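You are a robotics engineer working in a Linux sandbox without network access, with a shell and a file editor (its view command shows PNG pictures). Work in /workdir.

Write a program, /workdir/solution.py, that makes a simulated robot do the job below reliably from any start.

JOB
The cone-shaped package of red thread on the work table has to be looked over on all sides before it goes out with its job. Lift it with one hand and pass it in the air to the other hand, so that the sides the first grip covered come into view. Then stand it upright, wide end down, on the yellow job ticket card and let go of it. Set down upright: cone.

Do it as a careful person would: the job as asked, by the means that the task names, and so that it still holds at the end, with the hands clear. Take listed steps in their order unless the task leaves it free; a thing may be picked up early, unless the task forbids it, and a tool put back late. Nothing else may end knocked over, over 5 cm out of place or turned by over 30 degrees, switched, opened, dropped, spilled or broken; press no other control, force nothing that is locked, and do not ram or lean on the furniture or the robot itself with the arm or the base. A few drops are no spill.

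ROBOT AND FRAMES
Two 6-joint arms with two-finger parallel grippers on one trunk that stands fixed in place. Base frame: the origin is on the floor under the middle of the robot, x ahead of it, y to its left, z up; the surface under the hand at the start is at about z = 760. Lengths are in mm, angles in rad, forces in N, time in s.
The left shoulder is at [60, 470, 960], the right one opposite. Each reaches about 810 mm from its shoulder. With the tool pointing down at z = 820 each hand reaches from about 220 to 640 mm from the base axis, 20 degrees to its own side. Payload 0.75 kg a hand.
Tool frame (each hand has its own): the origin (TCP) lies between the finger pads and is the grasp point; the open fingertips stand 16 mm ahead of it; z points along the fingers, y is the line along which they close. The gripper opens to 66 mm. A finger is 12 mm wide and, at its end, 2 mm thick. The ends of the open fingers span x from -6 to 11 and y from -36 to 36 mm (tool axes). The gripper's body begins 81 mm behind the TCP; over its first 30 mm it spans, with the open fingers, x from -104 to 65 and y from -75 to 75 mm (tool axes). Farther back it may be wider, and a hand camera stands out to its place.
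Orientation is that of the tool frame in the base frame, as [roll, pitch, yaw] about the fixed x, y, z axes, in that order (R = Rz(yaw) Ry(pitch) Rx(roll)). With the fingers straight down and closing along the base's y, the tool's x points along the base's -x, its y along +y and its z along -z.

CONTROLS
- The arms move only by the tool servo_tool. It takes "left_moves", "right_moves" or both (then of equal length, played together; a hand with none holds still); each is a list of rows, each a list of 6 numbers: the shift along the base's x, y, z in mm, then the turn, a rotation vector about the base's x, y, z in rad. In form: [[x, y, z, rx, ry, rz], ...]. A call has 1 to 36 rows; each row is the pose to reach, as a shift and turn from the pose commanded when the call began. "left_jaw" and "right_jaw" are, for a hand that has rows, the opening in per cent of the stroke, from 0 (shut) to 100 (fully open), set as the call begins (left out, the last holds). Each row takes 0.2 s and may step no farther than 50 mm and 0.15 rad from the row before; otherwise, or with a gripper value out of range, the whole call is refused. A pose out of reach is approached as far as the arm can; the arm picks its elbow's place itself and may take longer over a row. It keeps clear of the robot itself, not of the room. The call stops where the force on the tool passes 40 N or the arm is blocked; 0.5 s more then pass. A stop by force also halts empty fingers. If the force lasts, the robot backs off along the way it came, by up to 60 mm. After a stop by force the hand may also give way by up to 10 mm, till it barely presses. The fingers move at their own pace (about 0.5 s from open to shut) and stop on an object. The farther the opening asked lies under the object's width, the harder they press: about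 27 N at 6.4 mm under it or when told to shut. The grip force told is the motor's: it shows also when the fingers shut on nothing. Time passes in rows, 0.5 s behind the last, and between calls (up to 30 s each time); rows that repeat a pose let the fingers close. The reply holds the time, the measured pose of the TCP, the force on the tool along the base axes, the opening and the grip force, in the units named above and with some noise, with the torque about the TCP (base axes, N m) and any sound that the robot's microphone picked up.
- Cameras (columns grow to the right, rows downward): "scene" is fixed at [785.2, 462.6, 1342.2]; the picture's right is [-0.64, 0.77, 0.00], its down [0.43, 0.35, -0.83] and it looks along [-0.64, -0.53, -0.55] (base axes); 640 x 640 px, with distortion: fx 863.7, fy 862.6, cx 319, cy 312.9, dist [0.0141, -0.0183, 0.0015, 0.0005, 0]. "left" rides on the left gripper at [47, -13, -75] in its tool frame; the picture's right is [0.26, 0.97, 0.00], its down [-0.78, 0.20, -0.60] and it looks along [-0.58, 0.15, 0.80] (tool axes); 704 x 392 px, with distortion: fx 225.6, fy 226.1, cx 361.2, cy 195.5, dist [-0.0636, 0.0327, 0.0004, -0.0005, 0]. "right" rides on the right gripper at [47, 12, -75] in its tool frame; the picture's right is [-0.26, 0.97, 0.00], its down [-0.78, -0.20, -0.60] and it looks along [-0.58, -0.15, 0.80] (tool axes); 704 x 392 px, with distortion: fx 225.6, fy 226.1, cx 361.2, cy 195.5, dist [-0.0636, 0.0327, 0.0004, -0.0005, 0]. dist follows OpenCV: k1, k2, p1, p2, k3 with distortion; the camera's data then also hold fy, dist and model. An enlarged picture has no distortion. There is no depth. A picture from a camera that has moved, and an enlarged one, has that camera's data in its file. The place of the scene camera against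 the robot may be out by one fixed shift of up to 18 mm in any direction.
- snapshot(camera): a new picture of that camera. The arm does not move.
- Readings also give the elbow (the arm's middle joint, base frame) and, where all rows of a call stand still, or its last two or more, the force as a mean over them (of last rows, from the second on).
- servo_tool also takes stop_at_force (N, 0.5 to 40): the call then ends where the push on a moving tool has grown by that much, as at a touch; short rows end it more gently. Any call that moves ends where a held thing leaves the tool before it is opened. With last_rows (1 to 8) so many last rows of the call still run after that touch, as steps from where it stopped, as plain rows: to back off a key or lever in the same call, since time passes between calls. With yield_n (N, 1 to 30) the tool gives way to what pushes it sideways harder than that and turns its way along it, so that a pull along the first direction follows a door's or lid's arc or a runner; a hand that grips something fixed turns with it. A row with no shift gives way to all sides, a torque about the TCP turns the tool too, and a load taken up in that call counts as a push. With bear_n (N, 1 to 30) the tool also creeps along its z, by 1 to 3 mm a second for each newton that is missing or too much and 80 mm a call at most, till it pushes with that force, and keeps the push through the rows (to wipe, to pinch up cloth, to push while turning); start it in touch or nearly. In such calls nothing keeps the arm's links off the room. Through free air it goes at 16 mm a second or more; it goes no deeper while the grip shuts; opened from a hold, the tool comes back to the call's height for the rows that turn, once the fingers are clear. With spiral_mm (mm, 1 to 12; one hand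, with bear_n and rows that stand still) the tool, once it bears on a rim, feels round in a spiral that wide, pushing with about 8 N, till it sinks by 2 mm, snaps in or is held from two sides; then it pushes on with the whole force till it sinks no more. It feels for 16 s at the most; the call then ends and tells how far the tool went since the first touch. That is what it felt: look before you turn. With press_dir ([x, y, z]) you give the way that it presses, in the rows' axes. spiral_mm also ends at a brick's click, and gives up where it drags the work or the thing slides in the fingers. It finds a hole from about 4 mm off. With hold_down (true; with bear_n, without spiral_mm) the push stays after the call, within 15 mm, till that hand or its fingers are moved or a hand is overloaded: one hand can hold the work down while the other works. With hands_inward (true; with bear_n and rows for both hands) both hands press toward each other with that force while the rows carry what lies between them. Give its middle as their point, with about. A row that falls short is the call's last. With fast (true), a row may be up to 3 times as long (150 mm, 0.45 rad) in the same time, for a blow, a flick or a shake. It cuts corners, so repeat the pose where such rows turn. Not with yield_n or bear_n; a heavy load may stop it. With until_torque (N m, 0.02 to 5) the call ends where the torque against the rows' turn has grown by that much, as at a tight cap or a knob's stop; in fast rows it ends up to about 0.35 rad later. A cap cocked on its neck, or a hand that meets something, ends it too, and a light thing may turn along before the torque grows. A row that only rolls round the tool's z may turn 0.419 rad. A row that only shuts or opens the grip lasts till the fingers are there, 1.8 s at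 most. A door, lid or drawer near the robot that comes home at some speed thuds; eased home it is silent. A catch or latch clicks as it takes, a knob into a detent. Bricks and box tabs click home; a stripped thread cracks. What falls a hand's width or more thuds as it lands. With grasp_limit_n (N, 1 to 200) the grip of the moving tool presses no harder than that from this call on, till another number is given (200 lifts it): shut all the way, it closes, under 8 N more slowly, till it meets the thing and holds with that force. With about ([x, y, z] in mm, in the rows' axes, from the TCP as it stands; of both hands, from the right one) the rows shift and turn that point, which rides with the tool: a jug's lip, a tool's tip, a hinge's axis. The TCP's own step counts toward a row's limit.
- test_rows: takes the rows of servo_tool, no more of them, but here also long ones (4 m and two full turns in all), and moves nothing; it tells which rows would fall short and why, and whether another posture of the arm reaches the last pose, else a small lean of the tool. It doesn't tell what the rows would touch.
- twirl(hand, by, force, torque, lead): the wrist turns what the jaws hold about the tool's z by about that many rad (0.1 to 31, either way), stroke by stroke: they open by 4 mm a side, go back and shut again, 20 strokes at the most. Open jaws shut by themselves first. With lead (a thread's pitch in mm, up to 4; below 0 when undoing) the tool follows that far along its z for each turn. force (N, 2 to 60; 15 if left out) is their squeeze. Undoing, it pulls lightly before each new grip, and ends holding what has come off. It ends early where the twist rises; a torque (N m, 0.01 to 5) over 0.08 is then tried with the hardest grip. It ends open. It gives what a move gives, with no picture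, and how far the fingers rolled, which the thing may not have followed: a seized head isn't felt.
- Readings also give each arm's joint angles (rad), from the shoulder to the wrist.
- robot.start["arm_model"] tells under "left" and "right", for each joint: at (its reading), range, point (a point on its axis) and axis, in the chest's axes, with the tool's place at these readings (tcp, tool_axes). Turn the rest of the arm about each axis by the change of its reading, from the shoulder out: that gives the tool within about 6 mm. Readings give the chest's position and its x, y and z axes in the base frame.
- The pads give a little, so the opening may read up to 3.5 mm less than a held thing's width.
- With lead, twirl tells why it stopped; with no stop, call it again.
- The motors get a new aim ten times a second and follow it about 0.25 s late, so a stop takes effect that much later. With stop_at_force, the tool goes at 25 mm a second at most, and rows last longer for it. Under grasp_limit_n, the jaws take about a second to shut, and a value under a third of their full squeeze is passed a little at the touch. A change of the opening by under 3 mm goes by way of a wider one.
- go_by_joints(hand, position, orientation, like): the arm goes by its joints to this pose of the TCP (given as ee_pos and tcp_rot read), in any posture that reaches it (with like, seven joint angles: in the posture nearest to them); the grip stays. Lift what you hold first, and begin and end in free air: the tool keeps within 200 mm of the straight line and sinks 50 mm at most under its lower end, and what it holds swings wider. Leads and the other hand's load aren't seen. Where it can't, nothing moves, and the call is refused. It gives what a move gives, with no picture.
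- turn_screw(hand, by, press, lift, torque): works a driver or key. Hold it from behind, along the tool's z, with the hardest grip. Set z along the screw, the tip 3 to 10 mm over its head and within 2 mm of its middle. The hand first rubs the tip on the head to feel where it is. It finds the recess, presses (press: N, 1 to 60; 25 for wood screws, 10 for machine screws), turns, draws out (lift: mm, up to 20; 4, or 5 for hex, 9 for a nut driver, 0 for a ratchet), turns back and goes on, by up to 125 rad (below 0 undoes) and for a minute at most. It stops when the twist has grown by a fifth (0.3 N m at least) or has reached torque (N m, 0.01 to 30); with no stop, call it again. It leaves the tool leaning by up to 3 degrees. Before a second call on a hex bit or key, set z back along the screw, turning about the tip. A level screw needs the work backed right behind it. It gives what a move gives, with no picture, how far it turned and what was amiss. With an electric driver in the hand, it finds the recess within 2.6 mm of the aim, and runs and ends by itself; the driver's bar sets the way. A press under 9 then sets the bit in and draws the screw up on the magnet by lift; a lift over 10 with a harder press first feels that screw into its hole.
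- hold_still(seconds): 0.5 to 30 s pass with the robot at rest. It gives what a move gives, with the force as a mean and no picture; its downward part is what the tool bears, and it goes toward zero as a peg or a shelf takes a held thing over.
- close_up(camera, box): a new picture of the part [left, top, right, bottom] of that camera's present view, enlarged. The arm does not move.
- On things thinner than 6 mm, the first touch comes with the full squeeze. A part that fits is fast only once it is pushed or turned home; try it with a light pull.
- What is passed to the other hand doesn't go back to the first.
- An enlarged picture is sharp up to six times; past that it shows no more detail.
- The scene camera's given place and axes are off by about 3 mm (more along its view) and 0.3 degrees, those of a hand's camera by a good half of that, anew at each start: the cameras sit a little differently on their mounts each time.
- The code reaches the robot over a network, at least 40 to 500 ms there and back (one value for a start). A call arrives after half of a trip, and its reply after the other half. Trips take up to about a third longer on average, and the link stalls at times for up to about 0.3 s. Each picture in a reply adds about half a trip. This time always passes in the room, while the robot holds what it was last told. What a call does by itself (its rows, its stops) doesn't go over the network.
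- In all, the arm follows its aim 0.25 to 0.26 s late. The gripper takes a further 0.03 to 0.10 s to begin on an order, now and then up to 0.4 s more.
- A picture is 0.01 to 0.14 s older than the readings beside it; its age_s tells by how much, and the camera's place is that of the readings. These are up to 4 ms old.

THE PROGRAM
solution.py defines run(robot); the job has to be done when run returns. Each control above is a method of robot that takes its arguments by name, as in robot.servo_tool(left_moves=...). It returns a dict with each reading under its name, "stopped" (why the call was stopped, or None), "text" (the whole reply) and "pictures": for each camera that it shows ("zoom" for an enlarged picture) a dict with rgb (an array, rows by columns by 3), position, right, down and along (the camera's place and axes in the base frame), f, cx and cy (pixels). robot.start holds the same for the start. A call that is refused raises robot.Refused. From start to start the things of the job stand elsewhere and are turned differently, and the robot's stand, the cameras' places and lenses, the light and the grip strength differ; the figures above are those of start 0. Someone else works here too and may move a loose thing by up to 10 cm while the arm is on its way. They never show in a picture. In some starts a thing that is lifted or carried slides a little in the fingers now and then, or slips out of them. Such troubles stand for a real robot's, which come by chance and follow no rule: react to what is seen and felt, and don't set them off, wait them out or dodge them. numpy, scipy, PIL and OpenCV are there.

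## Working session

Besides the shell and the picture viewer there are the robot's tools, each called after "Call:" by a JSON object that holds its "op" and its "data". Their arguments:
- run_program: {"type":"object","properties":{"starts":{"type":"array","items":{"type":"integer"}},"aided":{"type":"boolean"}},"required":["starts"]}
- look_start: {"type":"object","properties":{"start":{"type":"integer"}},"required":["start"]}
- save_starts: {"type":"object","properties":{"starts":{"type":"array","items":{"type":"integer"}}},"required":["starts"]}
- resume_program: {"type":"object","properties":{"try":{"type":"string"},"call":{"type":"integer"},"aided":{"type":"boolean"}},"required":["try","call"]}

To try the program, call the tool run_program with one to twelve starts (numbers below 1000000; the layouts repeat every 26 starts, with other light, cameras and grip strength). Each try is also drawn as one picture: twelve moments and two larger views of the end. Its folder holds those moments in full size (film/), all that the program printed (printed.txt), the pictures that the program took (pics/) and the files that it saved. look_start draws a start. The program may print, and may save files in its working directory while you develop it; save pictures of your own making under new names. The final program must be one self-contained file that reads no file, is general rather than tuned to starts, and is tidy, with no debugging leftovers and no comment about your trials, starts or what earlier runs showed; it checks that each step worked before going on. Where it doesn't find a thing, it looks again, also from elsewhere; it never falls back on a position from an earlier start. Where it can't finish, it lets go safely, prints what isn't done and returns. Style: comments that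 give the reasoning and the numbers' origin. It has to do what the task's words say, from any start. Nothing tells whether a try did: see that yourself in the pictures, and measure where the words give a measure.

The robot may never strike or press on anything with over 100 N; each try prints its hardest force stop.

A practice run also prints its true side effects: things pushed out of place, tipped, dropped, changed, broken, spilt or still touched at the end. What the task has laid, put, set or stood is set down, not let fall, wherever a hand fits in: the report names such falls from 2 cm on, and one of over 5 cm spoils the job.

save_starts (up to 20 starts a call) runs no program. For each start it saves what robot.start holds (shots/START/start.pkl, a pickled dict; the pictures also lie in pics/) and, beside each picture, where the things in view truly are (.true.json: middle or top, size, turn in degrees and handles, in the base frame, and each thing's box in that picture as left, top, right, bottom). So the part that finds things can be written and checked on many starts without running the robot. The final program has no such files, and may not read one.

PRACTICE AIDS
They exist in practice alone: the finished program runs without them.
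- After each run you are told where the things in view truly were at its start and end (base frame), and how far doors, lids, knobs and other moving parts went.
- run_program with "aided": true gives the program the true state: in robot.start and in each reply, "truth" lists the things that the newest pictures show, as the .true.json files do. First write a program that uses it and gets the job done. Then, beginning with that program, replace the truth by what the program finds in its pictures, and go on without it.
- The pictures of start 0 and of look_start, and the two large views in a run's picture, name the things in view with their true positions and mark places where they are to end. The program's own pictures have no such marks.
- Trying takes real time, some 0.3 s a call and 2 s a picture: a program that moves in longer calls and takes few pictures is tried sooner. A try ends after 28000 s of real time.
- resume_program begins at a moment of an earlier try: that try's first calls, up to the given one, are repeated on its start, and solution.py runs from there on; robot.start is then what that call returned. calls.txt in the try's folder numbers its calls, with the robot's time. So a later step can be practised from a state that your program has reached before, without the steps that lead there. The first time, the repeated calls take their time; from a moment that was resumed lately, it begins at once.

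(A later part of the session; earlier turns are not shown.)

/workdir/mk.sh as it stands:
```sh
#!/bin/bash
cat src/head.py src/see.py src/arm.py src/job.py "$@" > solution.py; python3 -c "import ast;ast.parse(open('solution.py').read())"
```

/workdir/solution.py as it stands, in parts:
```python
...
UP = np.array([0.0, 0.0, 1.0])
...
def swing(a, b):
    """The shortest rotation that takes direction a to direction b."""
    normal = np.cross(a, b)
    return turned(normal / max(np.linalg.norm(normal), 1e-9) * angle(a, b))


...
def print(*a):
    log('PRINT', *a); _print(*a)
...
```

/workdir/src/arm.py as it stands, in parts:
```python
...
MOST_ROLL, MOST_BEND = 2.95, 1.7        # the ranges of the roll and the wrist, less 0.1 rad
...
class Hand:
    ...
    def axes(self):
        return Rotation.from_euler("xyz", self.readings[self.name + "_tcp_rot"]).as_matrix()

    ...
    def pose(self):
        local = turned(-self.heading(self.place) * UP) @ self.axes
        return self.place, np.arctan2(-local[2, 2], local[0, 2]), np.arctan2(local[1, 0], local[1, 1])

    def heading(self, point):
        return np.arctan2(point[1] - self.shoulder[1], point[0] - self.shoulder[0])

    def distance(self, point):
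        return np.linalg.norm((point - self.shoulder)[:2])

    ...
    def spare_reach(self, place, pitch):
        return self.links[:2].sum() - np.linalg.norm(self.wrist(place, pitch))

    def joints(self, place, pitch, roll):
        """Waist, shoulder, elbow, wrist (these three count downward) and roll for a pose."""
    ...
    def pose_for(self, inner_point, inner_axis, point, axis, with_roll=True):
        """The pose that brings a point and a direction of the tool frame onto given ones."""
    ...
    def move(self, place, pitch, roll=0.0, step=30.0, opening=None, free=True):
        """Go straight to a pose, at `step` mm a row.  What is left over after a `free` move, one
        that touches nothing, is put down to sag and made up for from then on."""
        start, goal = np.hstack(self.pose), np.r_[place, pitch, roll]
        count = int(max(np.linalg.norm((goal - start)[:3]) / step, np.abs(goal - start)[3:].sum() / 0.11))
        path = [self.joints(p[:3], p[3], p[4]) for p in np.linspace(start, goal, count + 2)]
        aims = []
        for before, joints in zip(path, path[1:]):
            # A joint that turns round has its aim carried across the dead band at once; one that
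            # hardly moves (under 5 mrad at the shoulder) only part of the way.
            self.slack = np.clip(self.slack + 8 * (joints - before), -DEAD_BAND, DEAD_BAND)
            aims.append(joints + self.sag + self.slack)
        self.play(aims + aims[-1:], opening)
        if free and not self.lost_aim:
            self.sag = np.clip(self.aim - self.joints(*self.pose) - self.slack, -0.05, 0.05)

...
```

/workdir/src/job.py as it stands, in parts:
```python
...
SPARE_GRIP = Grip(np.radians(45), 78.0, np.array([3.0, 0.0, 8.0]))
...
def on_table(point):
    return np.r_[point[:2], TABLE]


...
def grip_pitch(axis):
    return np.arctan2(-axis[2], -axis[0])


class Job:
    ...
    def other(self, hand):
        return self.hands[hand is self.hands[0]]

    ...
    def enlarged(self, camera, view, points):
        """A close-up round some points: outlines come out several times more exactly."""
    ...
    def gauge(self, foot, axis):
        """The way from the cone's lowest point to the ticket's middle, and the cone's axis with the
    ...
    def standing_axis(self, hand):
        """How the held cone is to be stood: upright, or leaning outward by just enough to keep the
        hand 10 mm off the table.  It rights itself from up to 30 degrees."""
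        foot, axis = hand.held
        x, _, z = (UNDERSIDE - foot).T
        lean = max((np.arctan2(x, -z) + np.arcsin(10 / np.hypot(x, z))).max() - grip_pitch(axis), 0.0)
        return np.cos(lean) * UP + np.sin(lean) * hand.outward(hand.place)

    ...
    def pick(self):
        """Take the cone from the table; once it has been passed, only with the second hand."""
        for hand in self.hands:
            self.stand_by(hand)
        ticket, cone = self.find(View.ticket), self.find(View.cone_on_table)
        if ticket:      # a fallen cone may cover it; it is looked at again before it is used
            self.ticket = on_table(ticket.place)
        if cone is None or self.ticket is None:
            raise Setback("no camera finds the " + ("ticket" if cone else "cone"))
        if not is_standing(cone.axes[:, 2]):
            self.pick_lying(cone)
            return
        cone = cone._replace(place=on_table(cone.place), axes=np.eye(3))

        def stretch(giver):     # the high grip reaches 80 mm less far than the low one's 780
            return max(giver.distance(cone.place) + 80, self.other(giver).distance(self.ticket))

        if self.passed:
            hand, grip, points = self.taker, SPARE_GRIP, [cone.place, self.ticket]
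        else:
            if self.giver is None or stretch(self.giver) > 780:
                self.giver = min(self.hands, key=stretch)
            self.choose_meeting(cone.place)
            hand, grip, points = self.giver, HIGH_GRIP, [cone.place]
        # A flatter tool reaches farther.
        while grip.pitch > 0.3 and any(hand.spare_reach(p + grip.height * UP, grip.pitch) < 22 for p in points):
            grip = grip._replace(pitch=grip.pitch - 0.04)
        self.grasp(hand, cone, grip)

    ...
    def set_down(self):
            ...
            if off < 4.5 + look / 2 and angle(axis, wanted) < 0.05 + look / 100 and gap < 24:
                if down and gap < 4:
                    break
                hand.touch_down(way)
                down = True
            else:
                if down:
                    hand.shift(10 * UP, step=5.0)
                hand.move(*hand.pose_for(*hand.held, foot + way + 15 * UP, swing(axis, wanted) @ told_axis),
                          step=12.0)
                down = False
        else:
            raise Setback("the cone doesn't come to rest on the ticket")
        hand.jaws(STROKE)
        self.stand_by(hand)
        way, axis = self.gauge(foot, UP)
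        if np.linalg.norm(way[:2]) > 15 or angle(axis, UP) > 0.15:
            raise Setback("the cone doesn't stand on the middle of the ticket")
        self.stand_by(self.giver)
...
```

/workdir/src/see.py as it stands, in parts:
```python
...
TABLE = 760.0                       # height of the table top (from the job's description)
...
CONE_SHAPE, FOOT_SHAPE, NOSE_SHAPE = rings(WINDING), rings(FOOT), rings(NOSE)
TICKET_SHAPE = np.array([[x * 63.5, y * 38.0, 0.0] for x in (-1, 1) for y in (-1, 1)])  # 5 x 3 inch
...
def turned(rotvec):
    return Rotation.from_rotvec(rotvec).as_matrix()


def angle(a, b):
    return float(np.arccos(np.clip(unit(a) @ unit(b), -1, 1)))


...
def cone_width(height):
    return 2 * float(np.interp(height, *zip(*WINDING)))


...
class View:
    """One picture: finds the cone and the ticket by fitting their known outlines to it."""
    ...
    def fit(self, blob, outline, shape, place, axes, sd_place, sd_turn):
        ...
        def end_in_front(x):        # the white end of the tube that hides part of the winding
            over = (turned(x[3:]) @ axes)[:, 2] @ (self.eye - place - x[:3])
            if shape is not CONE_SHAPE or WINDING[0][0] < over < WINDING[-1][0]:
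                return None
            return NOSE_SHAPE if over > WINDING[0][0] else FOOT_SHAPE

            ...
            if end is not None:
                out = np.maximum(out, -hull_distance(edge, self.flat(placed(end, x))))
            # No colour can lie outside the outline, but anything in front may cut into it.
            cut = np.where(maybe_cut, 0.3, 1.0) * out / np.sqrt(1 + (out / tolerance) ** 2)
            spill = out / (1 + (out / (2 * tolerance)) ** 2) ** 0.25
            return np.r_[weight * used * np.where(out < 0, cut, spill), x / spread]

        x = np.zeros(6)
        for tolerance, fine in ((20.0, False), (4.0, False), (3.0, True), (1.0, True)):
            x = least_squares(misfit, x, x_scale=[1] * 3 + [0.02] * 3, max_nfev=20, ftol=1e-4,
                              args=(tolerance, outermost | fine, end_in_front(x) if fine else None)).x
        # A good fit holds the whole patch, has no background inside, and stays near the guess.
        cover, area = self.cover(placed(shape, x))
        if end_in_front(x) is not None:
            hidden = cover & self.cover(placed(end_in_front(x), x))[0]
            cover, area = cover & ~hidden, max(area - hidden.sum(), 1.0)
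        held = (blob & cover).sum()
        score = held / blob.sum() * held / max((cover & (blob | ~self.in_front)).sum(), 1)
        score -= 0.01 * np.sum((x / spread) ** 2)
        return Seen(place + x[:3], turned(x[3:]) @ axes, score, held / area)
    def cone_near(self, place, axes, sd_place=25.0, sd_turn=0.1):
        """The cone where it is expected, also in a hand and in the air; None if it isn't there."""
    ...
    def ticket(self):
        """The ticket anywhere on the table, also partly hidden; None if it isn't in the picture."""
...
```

```bash
cd /workdir; python3 - <<'EOF'
def edit(path, pairs):
    s = open(path).read()
    for a, b in pairs:
        assert s.count(a) == 1, (a, s.count(a))
        s = s.replace(a, b)
    open(path, 'w').write(s)
edit('src/arm.py', [
('''        count = int(max(np.linalg.norm((goal - start)[:3]) / step, np.abs(goal - start)[3:].sum() / 0.11))
''', '''        way = goal - start
        count = int(max(np.linalg.norm(way[:3]) / step, np.abs(way[3:]).sum() / 0.11))
'''),
])
edit('src/job.py', [
('''        while grip.pitch > 0.3 and any(hand.spare_reach(p + grip.height * UP, grip.pitch) < 22 for p in points):
''', '''        farthest = max(points, key=hand.distance) + grip.height * UP
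        while grip.pitch > 0.3 and hand.spare_reach(farthest, grip.pitch) < 22:
'''),
('''                hand.move(*hand.pose_for(*hand.held, foot + way + 15 * UP, swing(axis, wanted) @ told_axis),
                          step=12.0)
''', '''                upright = swing(axis, wanted) @ told_axis
                hand.move(*hand.pose_for(*hand.held, foot + way + 15 * UP, upright), step=12.0)
'''),
])
EOF
./mk.sh; awk 'length>100 {print length": "$0}' solution.py; cat src/job.py
```

```text
101:     normal = np.c_[side[:, 1], -side[:, 0]] / np.maximum(np.linalg.norm(side, axis=1), 1e-9)[:, None]
103:         contours = cv2.findContours(blob.astype(np.uint8), cv2.RETR_EXTERNAL, cv2.CHAIN_APPROX_NONE)[0]
102:                               args=(tolerance, outermost | fine, end_in_front(x) if fine else None)).x
102:         return self.place, np.arctan2(-local[2, 2], local[0, 2]), np.arctan2(local[1, 0], local[1, 1])
102:         """The pose with this pitch whose jaws close square to an axis, the camera toward its foot."""
103:         """Command these joint aims as rows.  Raises Setback if the arm is stopped or the cone gone."""
102:             fault = reply["stopped"] or ("out of reach" in reply["text"] and "a pose is out of reach")
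101:         """Let go by 5 mm a side only: opened fully, the fingers would come near the other hand's."""
102: CARRY_HEIGHT = 75.0     # of the cone's foot: clearly in the air, and over the flat things lying about
103:         return View(self.robot.close_up(camera=camera, box=box)["pictures"]["zoom"], camera == "scene")
102:                 for camera in hand.name, "scene":   # the arm may have hidden it from the scene camera
105:                     far = np.linalg.norm(seen.place - view.eye) * (camera != "scene") if seen else np.inf
105:             cone = view.cone_near(hand.place + hand.axes @ foot, swing(UP, hand.axes @ axis), 15.0, 0.25)
105:                     cone.place + CONE_SHAPE @ cone.axes.T, ticket.place + TICKET_SHAPE @ ticket.axes.T]))
101:         """Take an empty hand back toward its shoulder, well over the cone and clear of the other."""
102:         lean = max((np.arctan2(x, -z) + np.arcsin(10 / np.hypot(x, z))).max() - grip_pitch(axis), 0.0)
101:             if hand.spare_reach(place, pitch) < 20 or hand.joints(place, pitch, roll)[3] > MOST_BEND:
104:         """Stand the cone on the ticket.  The carrying hand can't see under it, so the other watches."""

# ----------------------------------------------------------------------------- the job
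# A grip: the tool's pitch against the standing cone, the height on the cone's axis where the
# pads bear, and that spot in the tool frame (the fingertips' middle is at x = 3).  The first
# hand takes the top of the winding from above, the second its middle from the side; by the
# grippers' measures that leaves 5 mm between their fingers and 15 mm between their bodies, and
# the second hand's camera stays 16 mm over the table when the cone is set down.
Grip = namedtuple("Grip", "pitch height pad")
HIGH_GRIP = Grip(np.radians(55), 89.0, np.array([3.0, 0.0, 10.0]))
LOW_GRIP = Grip(np.radians(15), 55.0, np.array([3.0, 0.0, 6.0]))
# For a cone that was dropped: well within the winding, yet so high that the hand clears the table.
SPARE_GRIP = Grip(np.radians(45), 78.0, np.array([3.0, 0.0, 8.0]))
# The lowest corners of a hand, in the tool frame: of its camera, its body and its wrist.
UNDERSIDE = np.array([[65.0, 0.0, -74.0], [65.0, 0.0, -111.0], [35.0, 0.0, -200.0]])
CARRY_HEIGHT = 75.0     # of the cone's foot: clearly in the air, and over the flat things lying about


def is_standing(axis):
    return axis[2] > 0.8


def on_table(point):
    return np.r_[point[:2], TABLE]


def meeting_point(bearing):
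    """Where the cone's foot is while it changes hands.  At 470 mm from the robot's middle the arms
    meet at 98 degrees whatever the bearing, so that the two grips lie on different sides."""
    return np.array([470 * np.cos(bearing), 470 * np.sin(bearing), TABLE + CARRY_HEIGHT])


def inner_axis(pitch):
    """The cone's axis in the frame of a tool that grips it at this pitch."""
    return np.array([-np.cos(pitch), 0.0, -np.sin(pitch)])


def grip_pitch(axis):
    return np.arctan2(-axis[2], -axis[0])


class Job:
    def __init__(self, robot):
        self.robot = robot
        self.readings = dict(robot.start)
        self.hands = [Hand(robot, name, self.readings) for name in ("left", "right")]
        self.giver = None       # the hand that lifts the cone
        self.passed = False     # whether the other one has had it from that hand, in the air
        self.ticket = None      # the ticket's middle, as last seen
        self.meeting = meeting_point(0.0)

    def other(self, hand):
        return self.hands[hand is self.hands[0]]

    @property
    def taker(self):
        return self.other(self.giver)

    # ---- looking
    def view(self, camera):
        return View(self.robot.snapshot(camera=camera)["pictures"][camera], camera == "scene")

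    def enlarged(self, camera, view, points):
        """A close-up round some points: outlines come out several times more exactly."""
        pixels = view.pixels(points)
        size = np.array(view.red.shape[::-1])
        middle = (pixels.min(0) + pixels.max(0)) / 2
        half = np.clip((0.65 * np.ptp(pixels, axis=0) / size).max(), 1 / 12, 0.5) * size
        middle = np.clip(middle, half, size - half)
        box = [int(v) for v in np.r_[middle - half, middle + half]]
        return View(self.robot.close_up(camera=camera, box=box)["pictures"]["zoom"], camera == "scene")

    def find(self, finder):
        """Look for a thing on the table: with the scene camera, then with each hand's camera,
        which is swung over its own half of the table.  A hand is out by up to 6 degrees, or 45 mm
        at 450: so the search goes on till it has seen the thing from nearer than that."""
        best = finder(self.view("scene"))
        nearest = 0.0 if best else np.inf
        for hand in self.hands:
            if nearest < 450:
                break
            for degrees in (50, 25, 72, -5):        # toward the robot's middle
                heading = -np.sign(hand.shoulder[1]) * np.radians(degrees)
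                place = hand.shoulder + 380 * np.array([np.cos(heading), np.sin(heading), 0])
                hand.move(on_table(place) + 290 * UP, np.radians(75))
                for camera in hand.name, "scene":   # the arm may have hidden it from the scene camera
                    view = self.view(camera)
                    seen = finder(view)
                    far = np.linalg.norm(seen.place - view.eye) * (camera != "scene") if seen else np.inf
                    if far < nearest:
                        best, nearest = seen, far
                if nearest < 450:
                    break
            self.stand_by(hand)
        return best

    def look_at_held(self, hand):
        """Measure how the cone sits in the fingers, with the hand's own camera."""
        view = self.view(hand.name)
        # Should it have slid or swung far, the opening tells at what height it is held now.
        height = np.interp(-hand.width, [-cone_width(14), -cone_width(98), -28], [14, 98, 110])
        guesses = [hand.held] + [(SPARE_GRIP.pad - height * axis, axis)
                                 for axis in map(inner_axis, np.radians([45, 15, 75, -15]))]
        fits = []
        for foot, axis in guesses:
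            cone = view.cone_near(hand.place + hand.axes @ foot, swing(UP, hand.axes @ axis), 15.0, 0.25)
            fits += [cone] if cone else []
            if cone and cone.score > 0.9:
                break
        if not fits:            # it can't be steered unseen: stand it down as if it hung upright
            hand.held = SPARE_GRIP.pad - height * hand.axes[2], hand.axes[2]
            self.put_down(hand)
            raise Setback(f"the {hand.name} hand's camera doesn't see the cone in its fingers")
        cone = max(fits, key=lambda fit: fit.score)
        hand.held = hand.axes.T @ (cone.place - hand.place), hand.axes.T @ cone.axes[:, 2]

    def watch(self, hand, higher=0.0):
        """Put an empty hand's camera about 290 mm from the ticket, looking down on it through the
        gap between the fingertips, which is 13 degrees off the tool's z."""
        reach = hand.distance(self.ticket)
        back = np.clip(235, reach - 570, reach - 150)
        high = np.sqrt(max(290**2 - back**2, 170**2)) + higher
        pitch = np.arctan2(high, back) + np.radians(13)
        eye = self.ticket + (45 + high) * UP - back * hand.outward(self.ticket)
        hand.move(eye - tool_axes(hand.heading(self.ticket), pitch) @ [47, 0, -75], pitch)

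    def gauge(self, foot, axis):
        """The way from the cone's lowest point to the ticket's middle, and the cone's axis with the
        ticket taken as level.  Both come from one picture, so the camera's own errors drop out."""
        for camera, higher in ((self.giver.name, 0), ("scene", 0), (self.giver.name, 70)):
            if higher:
                self.watch(self.giver, higher)
            view = self.view(camera)
            ticket, cone = view.ticket(), view.cone_near(foot, swing(UP, axis), 40.0, 0.15)
            if ticket and cone:
                view = self.enlarged(camera, view, np.vstack([
                    cone.place + CONE_SHAPE @ cone.axes.T, ticket.place + TICKET_SHAPE @ ticket.axes.T]))
                close = view.ticket(), view.cone_near(cone.place, cone.axes, 40.0, 0.15)
                if all(close):
                    ticket, cone = close
                level = swing(ticket.axes[:, 2], UP)
                axis = level @ cone.axes[:, 2]
                return level @ (ticket.place - cone.place) + RIM * np.hypot(*axis[:2]) * UP, axis
        if self.taker.holding:      # with both hands empty, the whole table can be searched
            self.put_down(self.taker)
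        raise Setback("no camera sees both the cone and the ticket")

    # ---- handling
    def back_out(self, hand):
        """Draw the fingers straight back from the cone, rising at least by one in four."""
        if hand.at_cone:
            if hand.pressing:
                hand.ease()
            back = -hand.axes[:, 2]
            hand.shift(70 * np.r_[back[:2], max(back[2], 0.25)], step=12.0)
            hand.at_cone = False

    def stand_by(self, hand):
        """Take an empty hand back toward its shoulder, well over the cone and clear of the other."""
        self.back_out(hand)
        if hand.place[2] < TABLE + 170:
            hand.shift((TABLE + 190 - hand.place[2]) * UP - 30 * hand.outward(hand.place))
        if hand.lost_aim:
            hand.take_aim()
        out = min(hand.distance(self.meeting) - 250, 350)
        place = on_table(hand.shoulder + out * hand.outward(self.meeting)) + 220 * UP
        if np.linalg.norm(place - hand.place) > 25 or hand.width < STROKE - 3:
            hand.move(place, np.radians(50), opening=STROKE)

    def grasp(self, hand, cone, grip, pitch=None):
        """Bring the open jaws round the cone along the tool's z, and shut them.  A hand's readings
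        are out by degrees, but its camera is fixed to its fingers: so it looks anew before each
        step, and the error dies away with the distance.  `pitch` is given for a lying cone."""
        def aim(gap):
            pad, axis = grip.pad + [0, 0, gap], cone.axes[:, 2]
            if pitch is not None:
                return hand.pose_across(pad, cone.place + grip.height * axis, axis, pitch)
            # A steep tool can't follow the cone's sideways lean by rolling, and needn't.
            return hand.pose_for(pad, inner_axis(grip.pitch), cone.place + grip.height * axis, axis,
                                 with_roll=grip.pitch < 0.6)

        # At 62 mm the high grip's fingertips are still over the cone's top, wherever it stands.
        gaps = [120, 62, 25, 0]
        for look in range(16):
            hand.move(*aim(gaps[0]), step=12.0 if look else 30.0)
            hand.at_cone = True
            seen = self.view(hand.name).cone_near(cone.place, cone.axes)
            # The first look also takes up the difference between two cameras.
            if seen is None or np.linalg.norm(seen.place - cone.place) > (25 if look else 75):
                raise Setback("the cone isn't where it was")
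            cone = seen
            off = hand.axes.T @ (aim(gaps[0])[0] - hand.place)
            # The open jaws clear the cone by 4 mm a side, so sideways counts most.  Friction lets
            # the arm settle no better than 2 or 3 mm, so later tries ask for less.
            if (np.abs(off) < np.array([2.0, 1.5, 2.5]) + 0.07 * gaps[0] + 0.15 * look).all():
                gaps.pop(0)
                if not gaps:
                    break
        else:
            raise Setback(f"the {hand.name} hand doesn't get round the cone")
        hand.jaws(0)
        # The pads' lower edge meets the cone first, and they give by a millimetre or two.
        if abs(hand.width - cone_width(grip.height - 7) + 1.5) > 6:
            hand.jaws(STROKE)
            raise Setback(f"the {hand.name} hand's grip missed")
        hand.held = hand.axes.T @ (cone.place - hand.place), hand.axes.T @ cone.axes[:, 2]

    def lift(self, hand):
        """Raise the cone till it clears the table however it swings."""
        place, pitch, _ = hand.pose
        rise = (TABLE + CARRY_HEIGHT + np.linalg.norm(hand.held[0]) - place[2]) * UP
        if rise[2] > 20:
            # Keep the elbow bent: on a straight arm the joints' friction reads as a great force.
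            inward = max(35 - hand.spare_reach(place + rise, pitch), 0.0)
            hand.shift(rise - inward * hand.outward(place), step=12.0)
        if hand.lost_aim:
            hand.take_aim()

    def standing_axis(self, hand):
        """How the held cone is to be stood: upright, or leaning outward by just enough to keep the
        hand 10 mm off the table.  It rights itself from up to 30 degrees."""
        foot, axis = hand.held
        x, _, z = (UNDERSIDE - foot).T
        lean = max((np.arctan2(x, -z) + np.arcsin(10 / np.hypot(x, z))).max() - grip_pitch(axis), 0.0)
        return np.cos(lean) * UP + np.sin(lean) * hand.outward(hand.place)

    def carry(self, hand, point, with_roll=True):
        """Bring the cone's foot to a point; it may slide in the fingers on the way."""
        for _ in range(3):
            pose = hand.pose_for(*hand.held, point, self.standing_axis(hand), with_roll)
            if hand.spare_reach(*pose[:2]) < 5:
                self.put_down(hand)
                raise Setback(f"the {hand.name} hand doesn't reach that far with this grip")
            hand.move(*pose, step=15.0)
            self.look_at_held(hand)
            if np.linalg.norm(hand.cone[0] - point) < 15:
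                return

    def put_down(self, hand):
        """Stand the cone on the table between the arms, where this hand reaches with any grip."""
        self.stand_by(self.other(hand))
        self.lift(hand)
        point = on_table(self.meeting - 50 * hand.outward(self.meeting)) + 35 * UP
        hand.move(*hand.pose_for(*hand.held, point, self.standing_axis(hand)), step=12.0)
        hand.touch_down(-20 * UP)
        hand.jaws(STROKE)
        self.stand_by(hand)

    # ---- the steps
    def choose_meeting(self, cone):
        """Straight ahead suits both arms best, but the table's edge may run at a slant.  So keep to
        the bearings between the cone and the ticket, where there surely is table under the cone,
        as far as both hands reach."""
        wanted = np.clip(0.0, *sorted(np.arctan2(p[1], p[0]) for p in (cone, self.ticket)))
        for bearing in np.linspace(wanted, 0.0, 12):
            self.meeting = meeting_point(bearing)
            if all(hand.spare_reach(self.meeting + grip.height * UP, grip.pitch) > 60
                   for hand, grip in ((self.giver, HIGH_GRIP), (self.taker, LOW_GRIP))):
                break

    def pick(self):
        """Take the cone from the table; once it has been passed, only with the second hand."""
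        for hand in self.hands:
            self.stand_by(hand)
        ticket, cone = self.find(View.ticket), self.find(View.cone_on_table)
        if ticket:      # a fallen cone may cover it; it is looked at again before it is used
            self.ticket = on_table(ticket.place)
        if cone is None or self.ticket is None:
            raise Setback("no camera finds the " + ("ticket" if cone else "cone"))
        if not is_standing(cone.axes[:, 2]):
            self.pick_lying(cone)
            return
        cone = cone._replace(place=on_table(cone.place), axes=np.eye(3))

        def stretch(giver):     # the high grip reaches 80 mm less far than the low one's 780
            return max(giver.distance(cone.place) + 80, self.other(giver).distance(self.ticket))

        if self.passed:
            hand, grip, points = self.taker, SPARE_GRIP, [cone.place, self.ticket]
        else:
            if self.giver is None or stretch(self.giver) > 780:
                self.giver = min(self.hands, key=stretch)
            self.choose_meeting(cone.place)
            hand, grip, points = self.giver, HIGH_GRIP, [cone.place]
        # A flatter tool reaches farther.
        farthest = max(points, key=hand.distance) + grip.height * UP
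        while grip.pitch > 0.3 and hand.spare_reach(farthest, grip.pitch) < 22:
            grip = grip._replace(pitch=grip.pitch - 0.04)
        self.grasp(hand, cone, grip)

    def pick_lying(self, cone):
        """Take a cone that has fallen over, across its axis, in a grip that can stand it up."""
        axis = cone.axes[:, 2]
        point = np.r_[(cone.place + SPARE_GRIP.height * axis)[:2], TABLE + 25]
        cone = cone._replace(place=point - SPARE_GRIP.height * axis)
        if not self.passed and (self.giver is None or self.giver.distance(point) > 640):
            self.giver = min(self.hands, key=lambda hand: hand.distance(point))
        hand = self.taker if self.passed else self.giver

        def drawback(pitch):    # best is the low grip's pitch against the cone, with level jaws
            place, _, roll = hand.pose_across(SPARE_GRIP.pad, point, axis, pitch)
            axes = tool_axes(hand.heading(place), pitch, roll)
            if hand.spare_reach(place, pitch) < 20 or hand.joints(place, pitch, roll)[3] > MOST_BEND:
                return np.inf
            return abs(grip_pitch(axes.T @ axis) - LOW_GRIP.pitch) + 1.5 * abs(axes[2, 1])

        pitch = min(np.radians(np.arange(44, 104, 2)), key=drawback)
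        if drawback(pitch) == np.inf:
            raise Setback(f"the cone lies out of the {hand.name} hand's reach")
        self.grasp(hand, cone, SPARE_GRIP, pitch)
        if angle(self.standing_axis(hand), UP) > 0.3:
            hand.shift(15 * UP - 90 * hand.outward(hand.place), step=10.0)
            hand.touch_down(-10 * UP)
            hand.jaws(STROKE)
            raise Setback("the lying cone had to be drawn nearer for a better grip")

    def hand_over(self):
        """Hold the cone out between the arms; let go only when the other hand has it."""
        giver, taker = self.giver, self.taker

        def check_room():       # flatter or lower, the fingers would meet; steeper, the bodies
            foot, axis = giver.held
            if not (44 < np.degrees(grip_pitch(axis)) < 65 and (HIGH_GRIP.pad - foot) @ axis > 84):
                self.put_down(giver)
                raise Setback("this grip leaves the other hand no room, so the cone is taken anew")

        if not taker.holding:
            self.stand_by(taker)
            self.lift(giver)
            self.look_at_held(giver)
            check_room()
            self.carry(giver, self.meeting, with_roll=False)
            check_room()
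            foot, axis = giver.cone
            self.grasp(taker, Seen(foot, swing(UP, axis), 1, 1), LOW_GRIP)
        giver.ease()
        self.passed = taker.holding
        if not self.passed:
            raise Setback("the cone was lost between the hands")

    def set_down(self):
        """Stand the cone on the ticket.  The carrying hand can't see under it, so the other watches."""
        hand = self.taker
        self.stand_by(self.giver)
        self.lift(hand)
        self.look_at_held(hand)
        self.carry(hand, self.ticket + 50 * UP)
        self.watch(self.giver)
        down = False
        for look in range(12):
            foot, told_axis = hand.cone
            way, axis = self.gauge(foot, told_axis)
            off, gap, wanted = np.linalg.norm(way[:2]), -way[2], self.standing_axis(hand)
            if off > 60:        # so far that the watching hand has to move too
                self.ticket = on_table(foot + way)
                raise Setback("the ticket isn't where it was")
            # The whole rim is on the card within 6.6 mm of its middle; later tries ask for less.
            if off < 4.5 + look / 2 and angle(axis, wanted) < 0.05 + look / 100 and gap < 24:
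                if down and gap < 4:
                    break
                hand.touch_down(way)
                down = True
            else:
                if down:
                    hand.shift(10 * UP, step=5.0)
                upright = swing(axis, wanted) @ told_axis
                hand.move(*hand.pose_for(*hand.held, foot + way + 15 * UP, upright), step=12.0)
                down = False
        else:
            raise Setback("the cone doesn't come to rest on the ticket")
        hand.jaws(STROKE)
        self.stand_by(hand)
        way, axis = self.gauge(foot, UP)
        if np.linalg.norm(way[:2]) > 15 or angle(axis, UP) > 0.15:
            raise Setback("the cone doesn't stand on the middle of the ticket")
        self.stand_by(self.giver)

    def attempt(self):
        """Take the job on from however things stand."""
        if not any(hand.holding for hand in self.hands):
            self.pick()
        if not self.passed:
            self.hand_over()
        self.set_down()

    def give_up(self):
        """Leave the cone standing on the table and the hands clear."""
        for hand in sorted(self.hands, key=lambda hand: not hand.holding):
            if hand.holding and self.other(hand).holding:
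                hand.ease()
            if hand.holding:
                self.put_down(hand)
            self.stand_by(hand)


def run(robot):
    job = Job(robot)
    for step in [job.attempt] * 12 + [job.give_up] * 3:
        try:
            step()
        except (Setback, robot.Refused) as trouble:
            print(f"Setback: {trouble}.")
            continue
        if step == job.attempt:
            print("Done: the cone has changed hands in the air and stands on the ticket.")
            return
        break
    print("Not done: " + ("" if job.passed else "passing the cone to the other hand, and ")
          + "standing the cone on the ticket.")
```

```bash
cd /workdir; python3 - <<'EOF'
def edit(path, pairs):
    s = open(path).read()
    for a, b in pairs:
        assert s.count(a) == 1, (a, s.count(a))
        s = s.replace(a, b)
    open(path, 'w').write(s)
edit('src/see.py', [
('''    normal = np.c_[side[:, 1], -side[:, 0]] / np.maximum(np.linalg.norm(side, axis=1), 1e-9)[:, None]
''', '''    normal = side[:, ::-1] * [1, -1] / np.maximum(np.linalg.norm(side, axis=1), 1e-9)[:, None]
'''),
('''        contours = cv2.findContours(blob.astype(np.uint8), cv2.RETR_EXTERNAL, cv2.CHAIN_APPROX_NONE)[0]
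        points = np.vstack(contours)[:, 0]
''', '''        contours = cv2.findContours(blob.astype(np.uint8), cv2.RETR_EXTERNAL, cv2.CHAIN_APPROX_NONE)
        points = np.vstack(contours[0])[:, 0]
'''),
('''        for tolerance, fine in ((20.0, False), (4.0, False), (3.0, True), (1.0, True)):
            x = least_squares(misfit, x, x_scale=[1] * 3 + [0.02] * 3, max_nfev=20, ftol=1e-4,
                              args=(tolerance, outermost | fine, end_in_front(x) if fine else None)).x
''', '''        # First roughly, by the outermost points, then by all, with ever less room for strays.
        for tolerance, fine in ((20.0, False), (4.0, False), (3.0, True), (1.0, True)):
            end = end_in_front(x) if fine else None
            x = least_squares(misfit, x, x_scale=[1] * 3 + [0.02] * 3, max_nfev=20, ftol=1e-4,
                              args=(tolerance, outermost | fine, end)).x
'''),
])
edit('src/arm.py', [
('''        local = turned(-self.heading(self.place) * UP) @ self.axes
        return self.place, np.arctan2(-local[2, 2], local[0, 2]), np.arctan2(local[1, 0], local[1, 1])
''', '''        ahead, aside, up = turned(-self.heading(self.place) * UP) @ self.axes
        return self.place, np.arctan2(-up[2], ahead[2]), np.arctan2(aside[0], aside[1])
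'''),
('''"""The pose with this pitch whose jaws close square to an axis, the camera toward its foot."""''',
 '''"""The pose with this pitch whose jaws close square to an axis, camera toward its foot."""'''),
('''"""Command these joint aims as rows.  Raises Setback if the arm is stopped or the cone gone."""''',
 '''"""Command these joint aims as rows; it is a setback if the arm stops or loses the cone."""'''),
('''            fault = reply["stopped"] or ("out of reach" in reply["text"] and "a pose is out of reach")
''', '''            fault = reply["stopped"] or ("out of reach" in reply["text"] and "out of reach")
'''),
('''"""Let go by 5 mm a side only: opened fully, the fingers would come near the other hand's."""''',
 '''"""Let go by 5 mm a side only: wide open, the fingers would come near the other hand's."""'''),
])
edit('src/job.py', [
('''# of the cone's foot: clearly in the air, and over the flat things lying about''', '''# of the cone's foot: clearly in the air, yet no long fall if it slips'''),
('''        return View(self.robot.close_up(camera=camera, box=box)["pictures"]["zoom"], camera == "scene")
''', '''        picture = self.robot.close_up(camera=camera, box=box)["pictures"]["zoom"]
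        return View(picture, camera == "scene")
'''),
('''                for camera in hand.name, "scene":   # the arm may have hidden it from the scene camera
                    view = self.view(camera)
                    seen = finder(view)
                    far = np.linalg.norm(seen.place - view.eye) * (camera != "scene") if seen else np.inf
                    if far < nearest:
                        best, nearest = seen, far
                if nearest < 450:
''', '''                view = self.view(hand.name)
                seen = finder(view)
                if seen and np.linalg.norm(seen.place - view.eye) < nearest:
                    best, nearest = seen, np.linalg.norm(seen.place - view.eye)
                seen = finder(self.view("scene"))   # the arm may have been in its way
                if seen:
                    best, nearest = seen, 0.0
                if nearest < 450:
'''),
('''            cone = view.cone_near(hand.place + hand.axes @ foot, swing(UP, hand.axes @ axis), 15.0, 0.25)
''', '''            place, axes = hand.place + hand.axes @ foot, swing(UP, hand.axes @ axis)
            cone = view.cone_near(place, axes, sd_place=15.0, sd_turn=0.25)
'''),
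('''            ticket, cone = view.ticket(), view.cone_near(foot, swing(UP, axis), 40.0, 0.15)
            if ticket and cone:
                view = self.enlarged(camera, view, np.vstack([
                    cone.place + CONE_SHAPE @ cone.axes.T, ticket.place + TICKET_SHAPE @ ticket.axes.T]))
                close = view.ticket(), view.cone_near(cone.place, cone.axes, 40.0, 0.15)
''', '''            ticket, cone = view.ticket(), view.cone_near(foot, swing(UP, axis), **spread)
            if ticket and cone:
                both = np.vstack([cone.place + CONE_SHAPE @ cone.axes.T,
                                  ticket.place + TICKET_SHAPE @ ticket.axes.T])
                view = self.enlarged(camera, view, both)
                close = view.ticket(), view.cone_near(cone.place, cone.axes, **spread)
'''),
('''        for camera, higher in ((self.giver.name, 0), ("scene", 0), (self.giver.name, 70)):
''', '''        spread = dict(sd_place=40.0, sd_turn=0.15)      # the errors of two arms add up
        for camera, higher in ((self.giver.name, 0), ("scene", 0), (self.giver.name, 70)):
'''),
('''"""Take an empty hand back toward its shoulder, well over the cone and clear of the other."""''',
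 '''"""Take an empty hand back toward its shoulder: 100 mm over a standing cone, and 250 mm
        or more short of the meeting point, where it is clear of the other hand."""'''),
('''        lean = max((np.arctan2(x, -z) + np.arcsin(10 / np.hypot(x, z))).max() - grip_pitch(axis), 0.0)
''', '''        least_pitch = (np.arctan2(x, -z) + np.arcsin(10 / np.hypot(x, z))).max()
        lean = max(least_pitch - grip_pitch(axis), 0.0)
'''),
('''            if hand.spare_reach(place, pitch) < 20 or hand.joints(place, pitch, roll)[3] > MOST_BEND:
''', '''            bend = hand.joints(place, pitch, roll)[3]
            if hand.spare_reach(place, pitch) < 20 or bend > MOST_BEND:
'''),
('''"""Stand the cone on the ticket.  The carrying hand can't see under it, so the other watches."""''',
 '''"""Stand the cone on the ticket.  Its hand can't see under it, so the other one watches."""'''),
('''        except (Setback, robot.Refused) as trouble:
''', '''        except (Setback, robot.Refused, ValueError) as trouble:     # the last: a fit broke down
'''),
('''    job = Job(robot)
''', '''    job = Job(robot)
    # Each move or slip of the cone costs an attempt, so there are plenty.
'''),
('''        if angle(self.standing_axis(hand), UP) > 0.3:
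''', '''        # Nearer to the shoulder the tool can point more steeply, and so grip more squarely.
        if angle(self.standing_axis(hand), UP) > 0.3:
'''),
('''        point = np.r_[(cone.place + SPARE_GRIP.height * axis)[:2], TABLE + 25]
''', '''        radius = cone_width(SPARE_GRIP.height) / 2
        point = on_table(cone.place + SPARE_GRIP.height * axis) + radius * UP
'''),
('''        if not self.passed and (self.giver is None or self.giver.distance(point) > 640):
''', '''        # Pointing down, a hand reaches about 640 mm from its shoulder.
        if not self.passed and (self.giver is None or self.giver.distance(point) > 640):
'''),
('''        way, axis = self.gauge(foot, UP)
''', '''        # With the hands off it, it must stand upright, its middle well within the card's 38 mm.
        way, axis = self.gauge(foot, UP)
'''),
])
EOF
./mk.sh; awk 'length>100 {print length": "$0}' solution.py; python3 tsee.py | head -3
python3 - <<'EOF'
import ast, collections, re
src = open('/workdir/solution.py').read()
t = ast.parse(src)
names = [n.name for n in ast.walk(t) if isinstance(n,(ast.FunctionDef,ast.ClassDef))]
names += [x.id for n in t.body if isinstance(n, ast.Assign) for tg in n.targets for x in ast.walk(tg) if isinstance(x, ast.Name)]
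names += [a.asname or a.name for n in t.body if isinstance(n,(ast.Import,ast.ImportFrom)) for a in n.names]
for n in names:
    if len(re.findall(r'\b'+n+r'\b', src)) < 2: print('unused', n)
EOF
```

```text
 0 |s [ 7 -2  2] 0 0.96 1.0 T [10  0  7] 0.97 1.0 |l [  8  16 -13] 2 0.95 0.8 T [  9  17 -14] 0.95 0.8 |r [5 7 7] 3 0.94 0.6 T [-2  7  6] 0.98 1.0 0.4s
 1 |s [ 2 -2  1] 0 0.92 1.0 T [-4 -5  7] 0.98 1.0 |l - T - |r - T [-2  7  5] 0.97 0.7 0.3s
 2 |s [-8 -5  3] 1 0.95 1.0 T [-7 -5  5] 0.98 1.0 |l [ -2 -16  -3] 5 0.90 0.7 T [ 10 -17  17] 0.96 0.7 |r - T [  6 -15  -2] 0.97 1.0 0.2s
```

Call:
{"op": "save_starts", "data": {"starts": [1000,1001,1002,1003,1004,1005,1006,1007,1008,1009,1010,1011,1012,1013,1014,1015,1016,1017,1018,1019]}}

```text
shots/1000: start.pkl, pics/000_scene.true.json, pics/000_right.true.json, pics/000_left.true.json
shots/1001: start.pkl, pics/000_scene.true.json, pics/000_right.true.json, pics/000_left.true.json
shots/1002: start.pkl, pics/000_scene.true.json, pics/000_right.true.json, pics/000_left.true.json
shots/1003: start.pkl, pics/000_scene.true.json, pics/000_right.true.json, pics/000_left.true.json
shots/1004: start.pkl, pics/000_scene.true.json, pics/000_right.true.json, pics/000_left.true.json
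shots/1005: start.pkl, pics/000_scene.true.json, pics/000_right.true.json, pics/000_left.true.json
shots/1006: start.pkl, pics/000_scene.true.json, pics/000_right.true.json, pics/000_left.true.json
shots/1007: start.pkl, pics/000_scene.true.json, pics/000_right.true.json, pics/000_left.true.json
shots/1008: start.pkl, pics/000_scene.true.json, pics/000_right.true.json, pics/000_left.true.json
shots/1009: start.pkl, pics/000_scene.true.json, pics/000_right.true.json, pics/000_left.true.json
shots/1010: start.pkl, pics/000_scene.true.json, pics/000_right.true.json, pics/000_left.true.json
shots/1011: start.pkl, pics/000_scene.true.json, pics/000_right.true.json, pics/000_left.true.json
shots/1012: start.pkl, pics/000_scene.true.json, pics/000_right.true.json, pics/000_left.true.json
shots/1013: start.pkl, pics/000_scene.true.json, pics/000_right.true.json, pics/000_left.true.json
shots/1014: start.pkl, pics/000_scene.true.json, pics/000_right.true.json, pics/000_left.true.json
shots/1015: start.pkl, pics/000_scene.true.json, pics/000_right.true.json, pics/000_left.true.json
shots/1016: start.pkl, pics/000_scene.true.json, pics/000_right.true.json, pics/000_left.true.json
shots/1017: start.pkl, pics/000_scene.true.json, pics/000_right.true.json, pics/000_left.true.json
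shots/1018: start.pkl, pics/000_scene.true.json, pics/000_right.true.json, pics/000_left.true.json
shots/1019: start.pkl, pics/000_scene.true.json, pics/000_right.true.json, pics/000_left.true.json
```

Call:
{"op": "save_starts", "data": {"starts": [1020,1021,1022,1023,1024,1025,1026,1027,1028,1029,1030,1031,1032,1033,1034,1035,1036,1037,1038,1039]}}

```text
shots/1020: start.pkl, pics/000_scene.true.json, pics/000_right.true.json, pics/000_left.true.json
shots/1021: start.pkl, pics/000_scene.true.json, pics/000_right.true.json, pics/000_left.true.json
shots/1022: start.pkl, pics/000_scene.true.json, pics/000_right.true.json, pics/000_left.true.json
shots/1023: start.pkl, pics/000_scene.true.json, pics/000_right.true.json, pics/000_left.true.json
shots/1024: start.pkl, pics/000_scene.true.json, pics/000_right.true.json, pics/000_left.true.json
shots/1025: start.pkl, pics/000_scene.true.json, pics/000_right.true.json, pics/000_left.true.json
shots/1026: start.pkl, pics/000_scene.true.json, pics/000_right.true.json, pics/000_left.true.json
shots/1027: start.pkl, pics/000_scene.true.json, pics/000_right.true.json, pics/000_left.true.json
shots/1028: start.pkl, pics/000_scene.true.json, pics/000_right.true.json, pics/000_left.true.json
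shots/1029: start.pkl, pics/000_scene.true.json, pics/000_right.true.json, pics/000_left.true.json
shots/1030: start.pkl, pics/000_scene.true.json, pics/000_right.true.json, pics/000_left.true.json
shots/1031: start.pkl, pics/000_scene.true.json, pics/000_right.true.json, pics/000_left.true.json
shots/1032: start.pkl, pics/000_scene.true.json, pics/000_right.true.json, pics/000_left.true.json
shots/1033: start.pkl, pics/000_scene.true.json, pics/000_right.true.json, pics/000_left.true.json
shots/1034: start.pkl, pics/000_scene.true.json, pics/000_right.true.json, pics/000_left.true.json
shots/1035: start.pkl, pics/000_scene.true.json, pics/000_right.true.json, pics/000_left.true.json
shots/1036: start.pkl, pics/000_scene.true.json, pics/000_right.true.json, pics/000_left.true.json
shots/1037: start.pkl, pics/000_scene.true.json, pics/000_right.true.json, pics/000_left.true.json
shots/1038: start.pkl, pics/000_scene.true.json, pics/000_right.true.json, pics/000_left.true.json
shots/1039: start.pkl, pics/000_scene.true.json, pics/000_right.true.json, pics/000_left.true.json
```

Call:
{"op": "save_starts", "data": {"starts": [1040,1041,1042,1043,1044,1045,1046,1047,1048,1049,1050,1051,1052,1053,1054,1055,1056,1057,1058,1059]}}

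```text
shots/1040: start.pkl, pics/000_scene.true.json, pics/000_right.true.json, pics/000_left.true.json
shots/1041: start.pkl, pics/000_scene.true.json, pics/000_right.true.json, pics/000_left.true.json
shots/1042: start.pkl, pics/000_scene.true.json, pics/000_right.true.json, pics/000_left.true.json
shots/1043: start.pkl, pics/000_scene.true.json, pics/000_right.true.json, pics/000_left.true.json
shots/1044: start.pkl, pics/000_scene.true.json, pics/000_right.true.json, pics/000_left.true.json
shots/1045: start.pkl, pics/000_scene.true.json, pics/000_right.true.json, pics/000_left.true.json
shots/1046: start.pkl, pics/000_scene.true.json, pics/000_right.true.json, pics/000_left.true.json
shots/1047: start.pkl, pics/000_scene.true.json, pics/000_right.true.json, pics/000_left.true.json
shots/1048: start.pkl, pics/000_scene.true.json, pics/000_right.true.json, pics/000_left.true.json
shots/1049: start.pkl, pics/000_scene.true.json, pics/000_right.true.json, pics/000_left.true.json
shots/1050: start.pkl, pics/000_scene.true.json, pics/000_right.true.json, pics/000_left.true.json
shots/1051: start.pkl, pics/000_scene.true.json, pics/000_right.true.json, pics/000_left.true.json
shots/1052: start.pkl, pics/000_scene.true.json, pics/000_right.true.json, pics/000_left.true.json
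shots/1053: start.pkl, pics/000_scene.true.json, pics/000_right.true.json, pics/000_left.true.json
shots/1054: start.pkl, pics/000_scene.true.json, pics/000_right.true.json, pics/000_left.true.json
shots/1055: start.pkl, pics/000_scene.true.json, pics/000_right.true.json, pics/000_left.true.json
shots/1056: start.pkl, pics/000_scene.true.json, pics/000_right.true.json, pics/000_left.true.json
shots/1057: start.pkl, pics/000_scene.true.json, pics/000_right.true.json, pics/000_left.true.json
shots/1058: start.pkl, pics/000_scene.true.json, pics/000_right.true.json, pics/000_left.true.json
shots/1059: start.pkl, pics/000_scene.true.json, pics/000_right.true.json, pics/000_left.true.json
```

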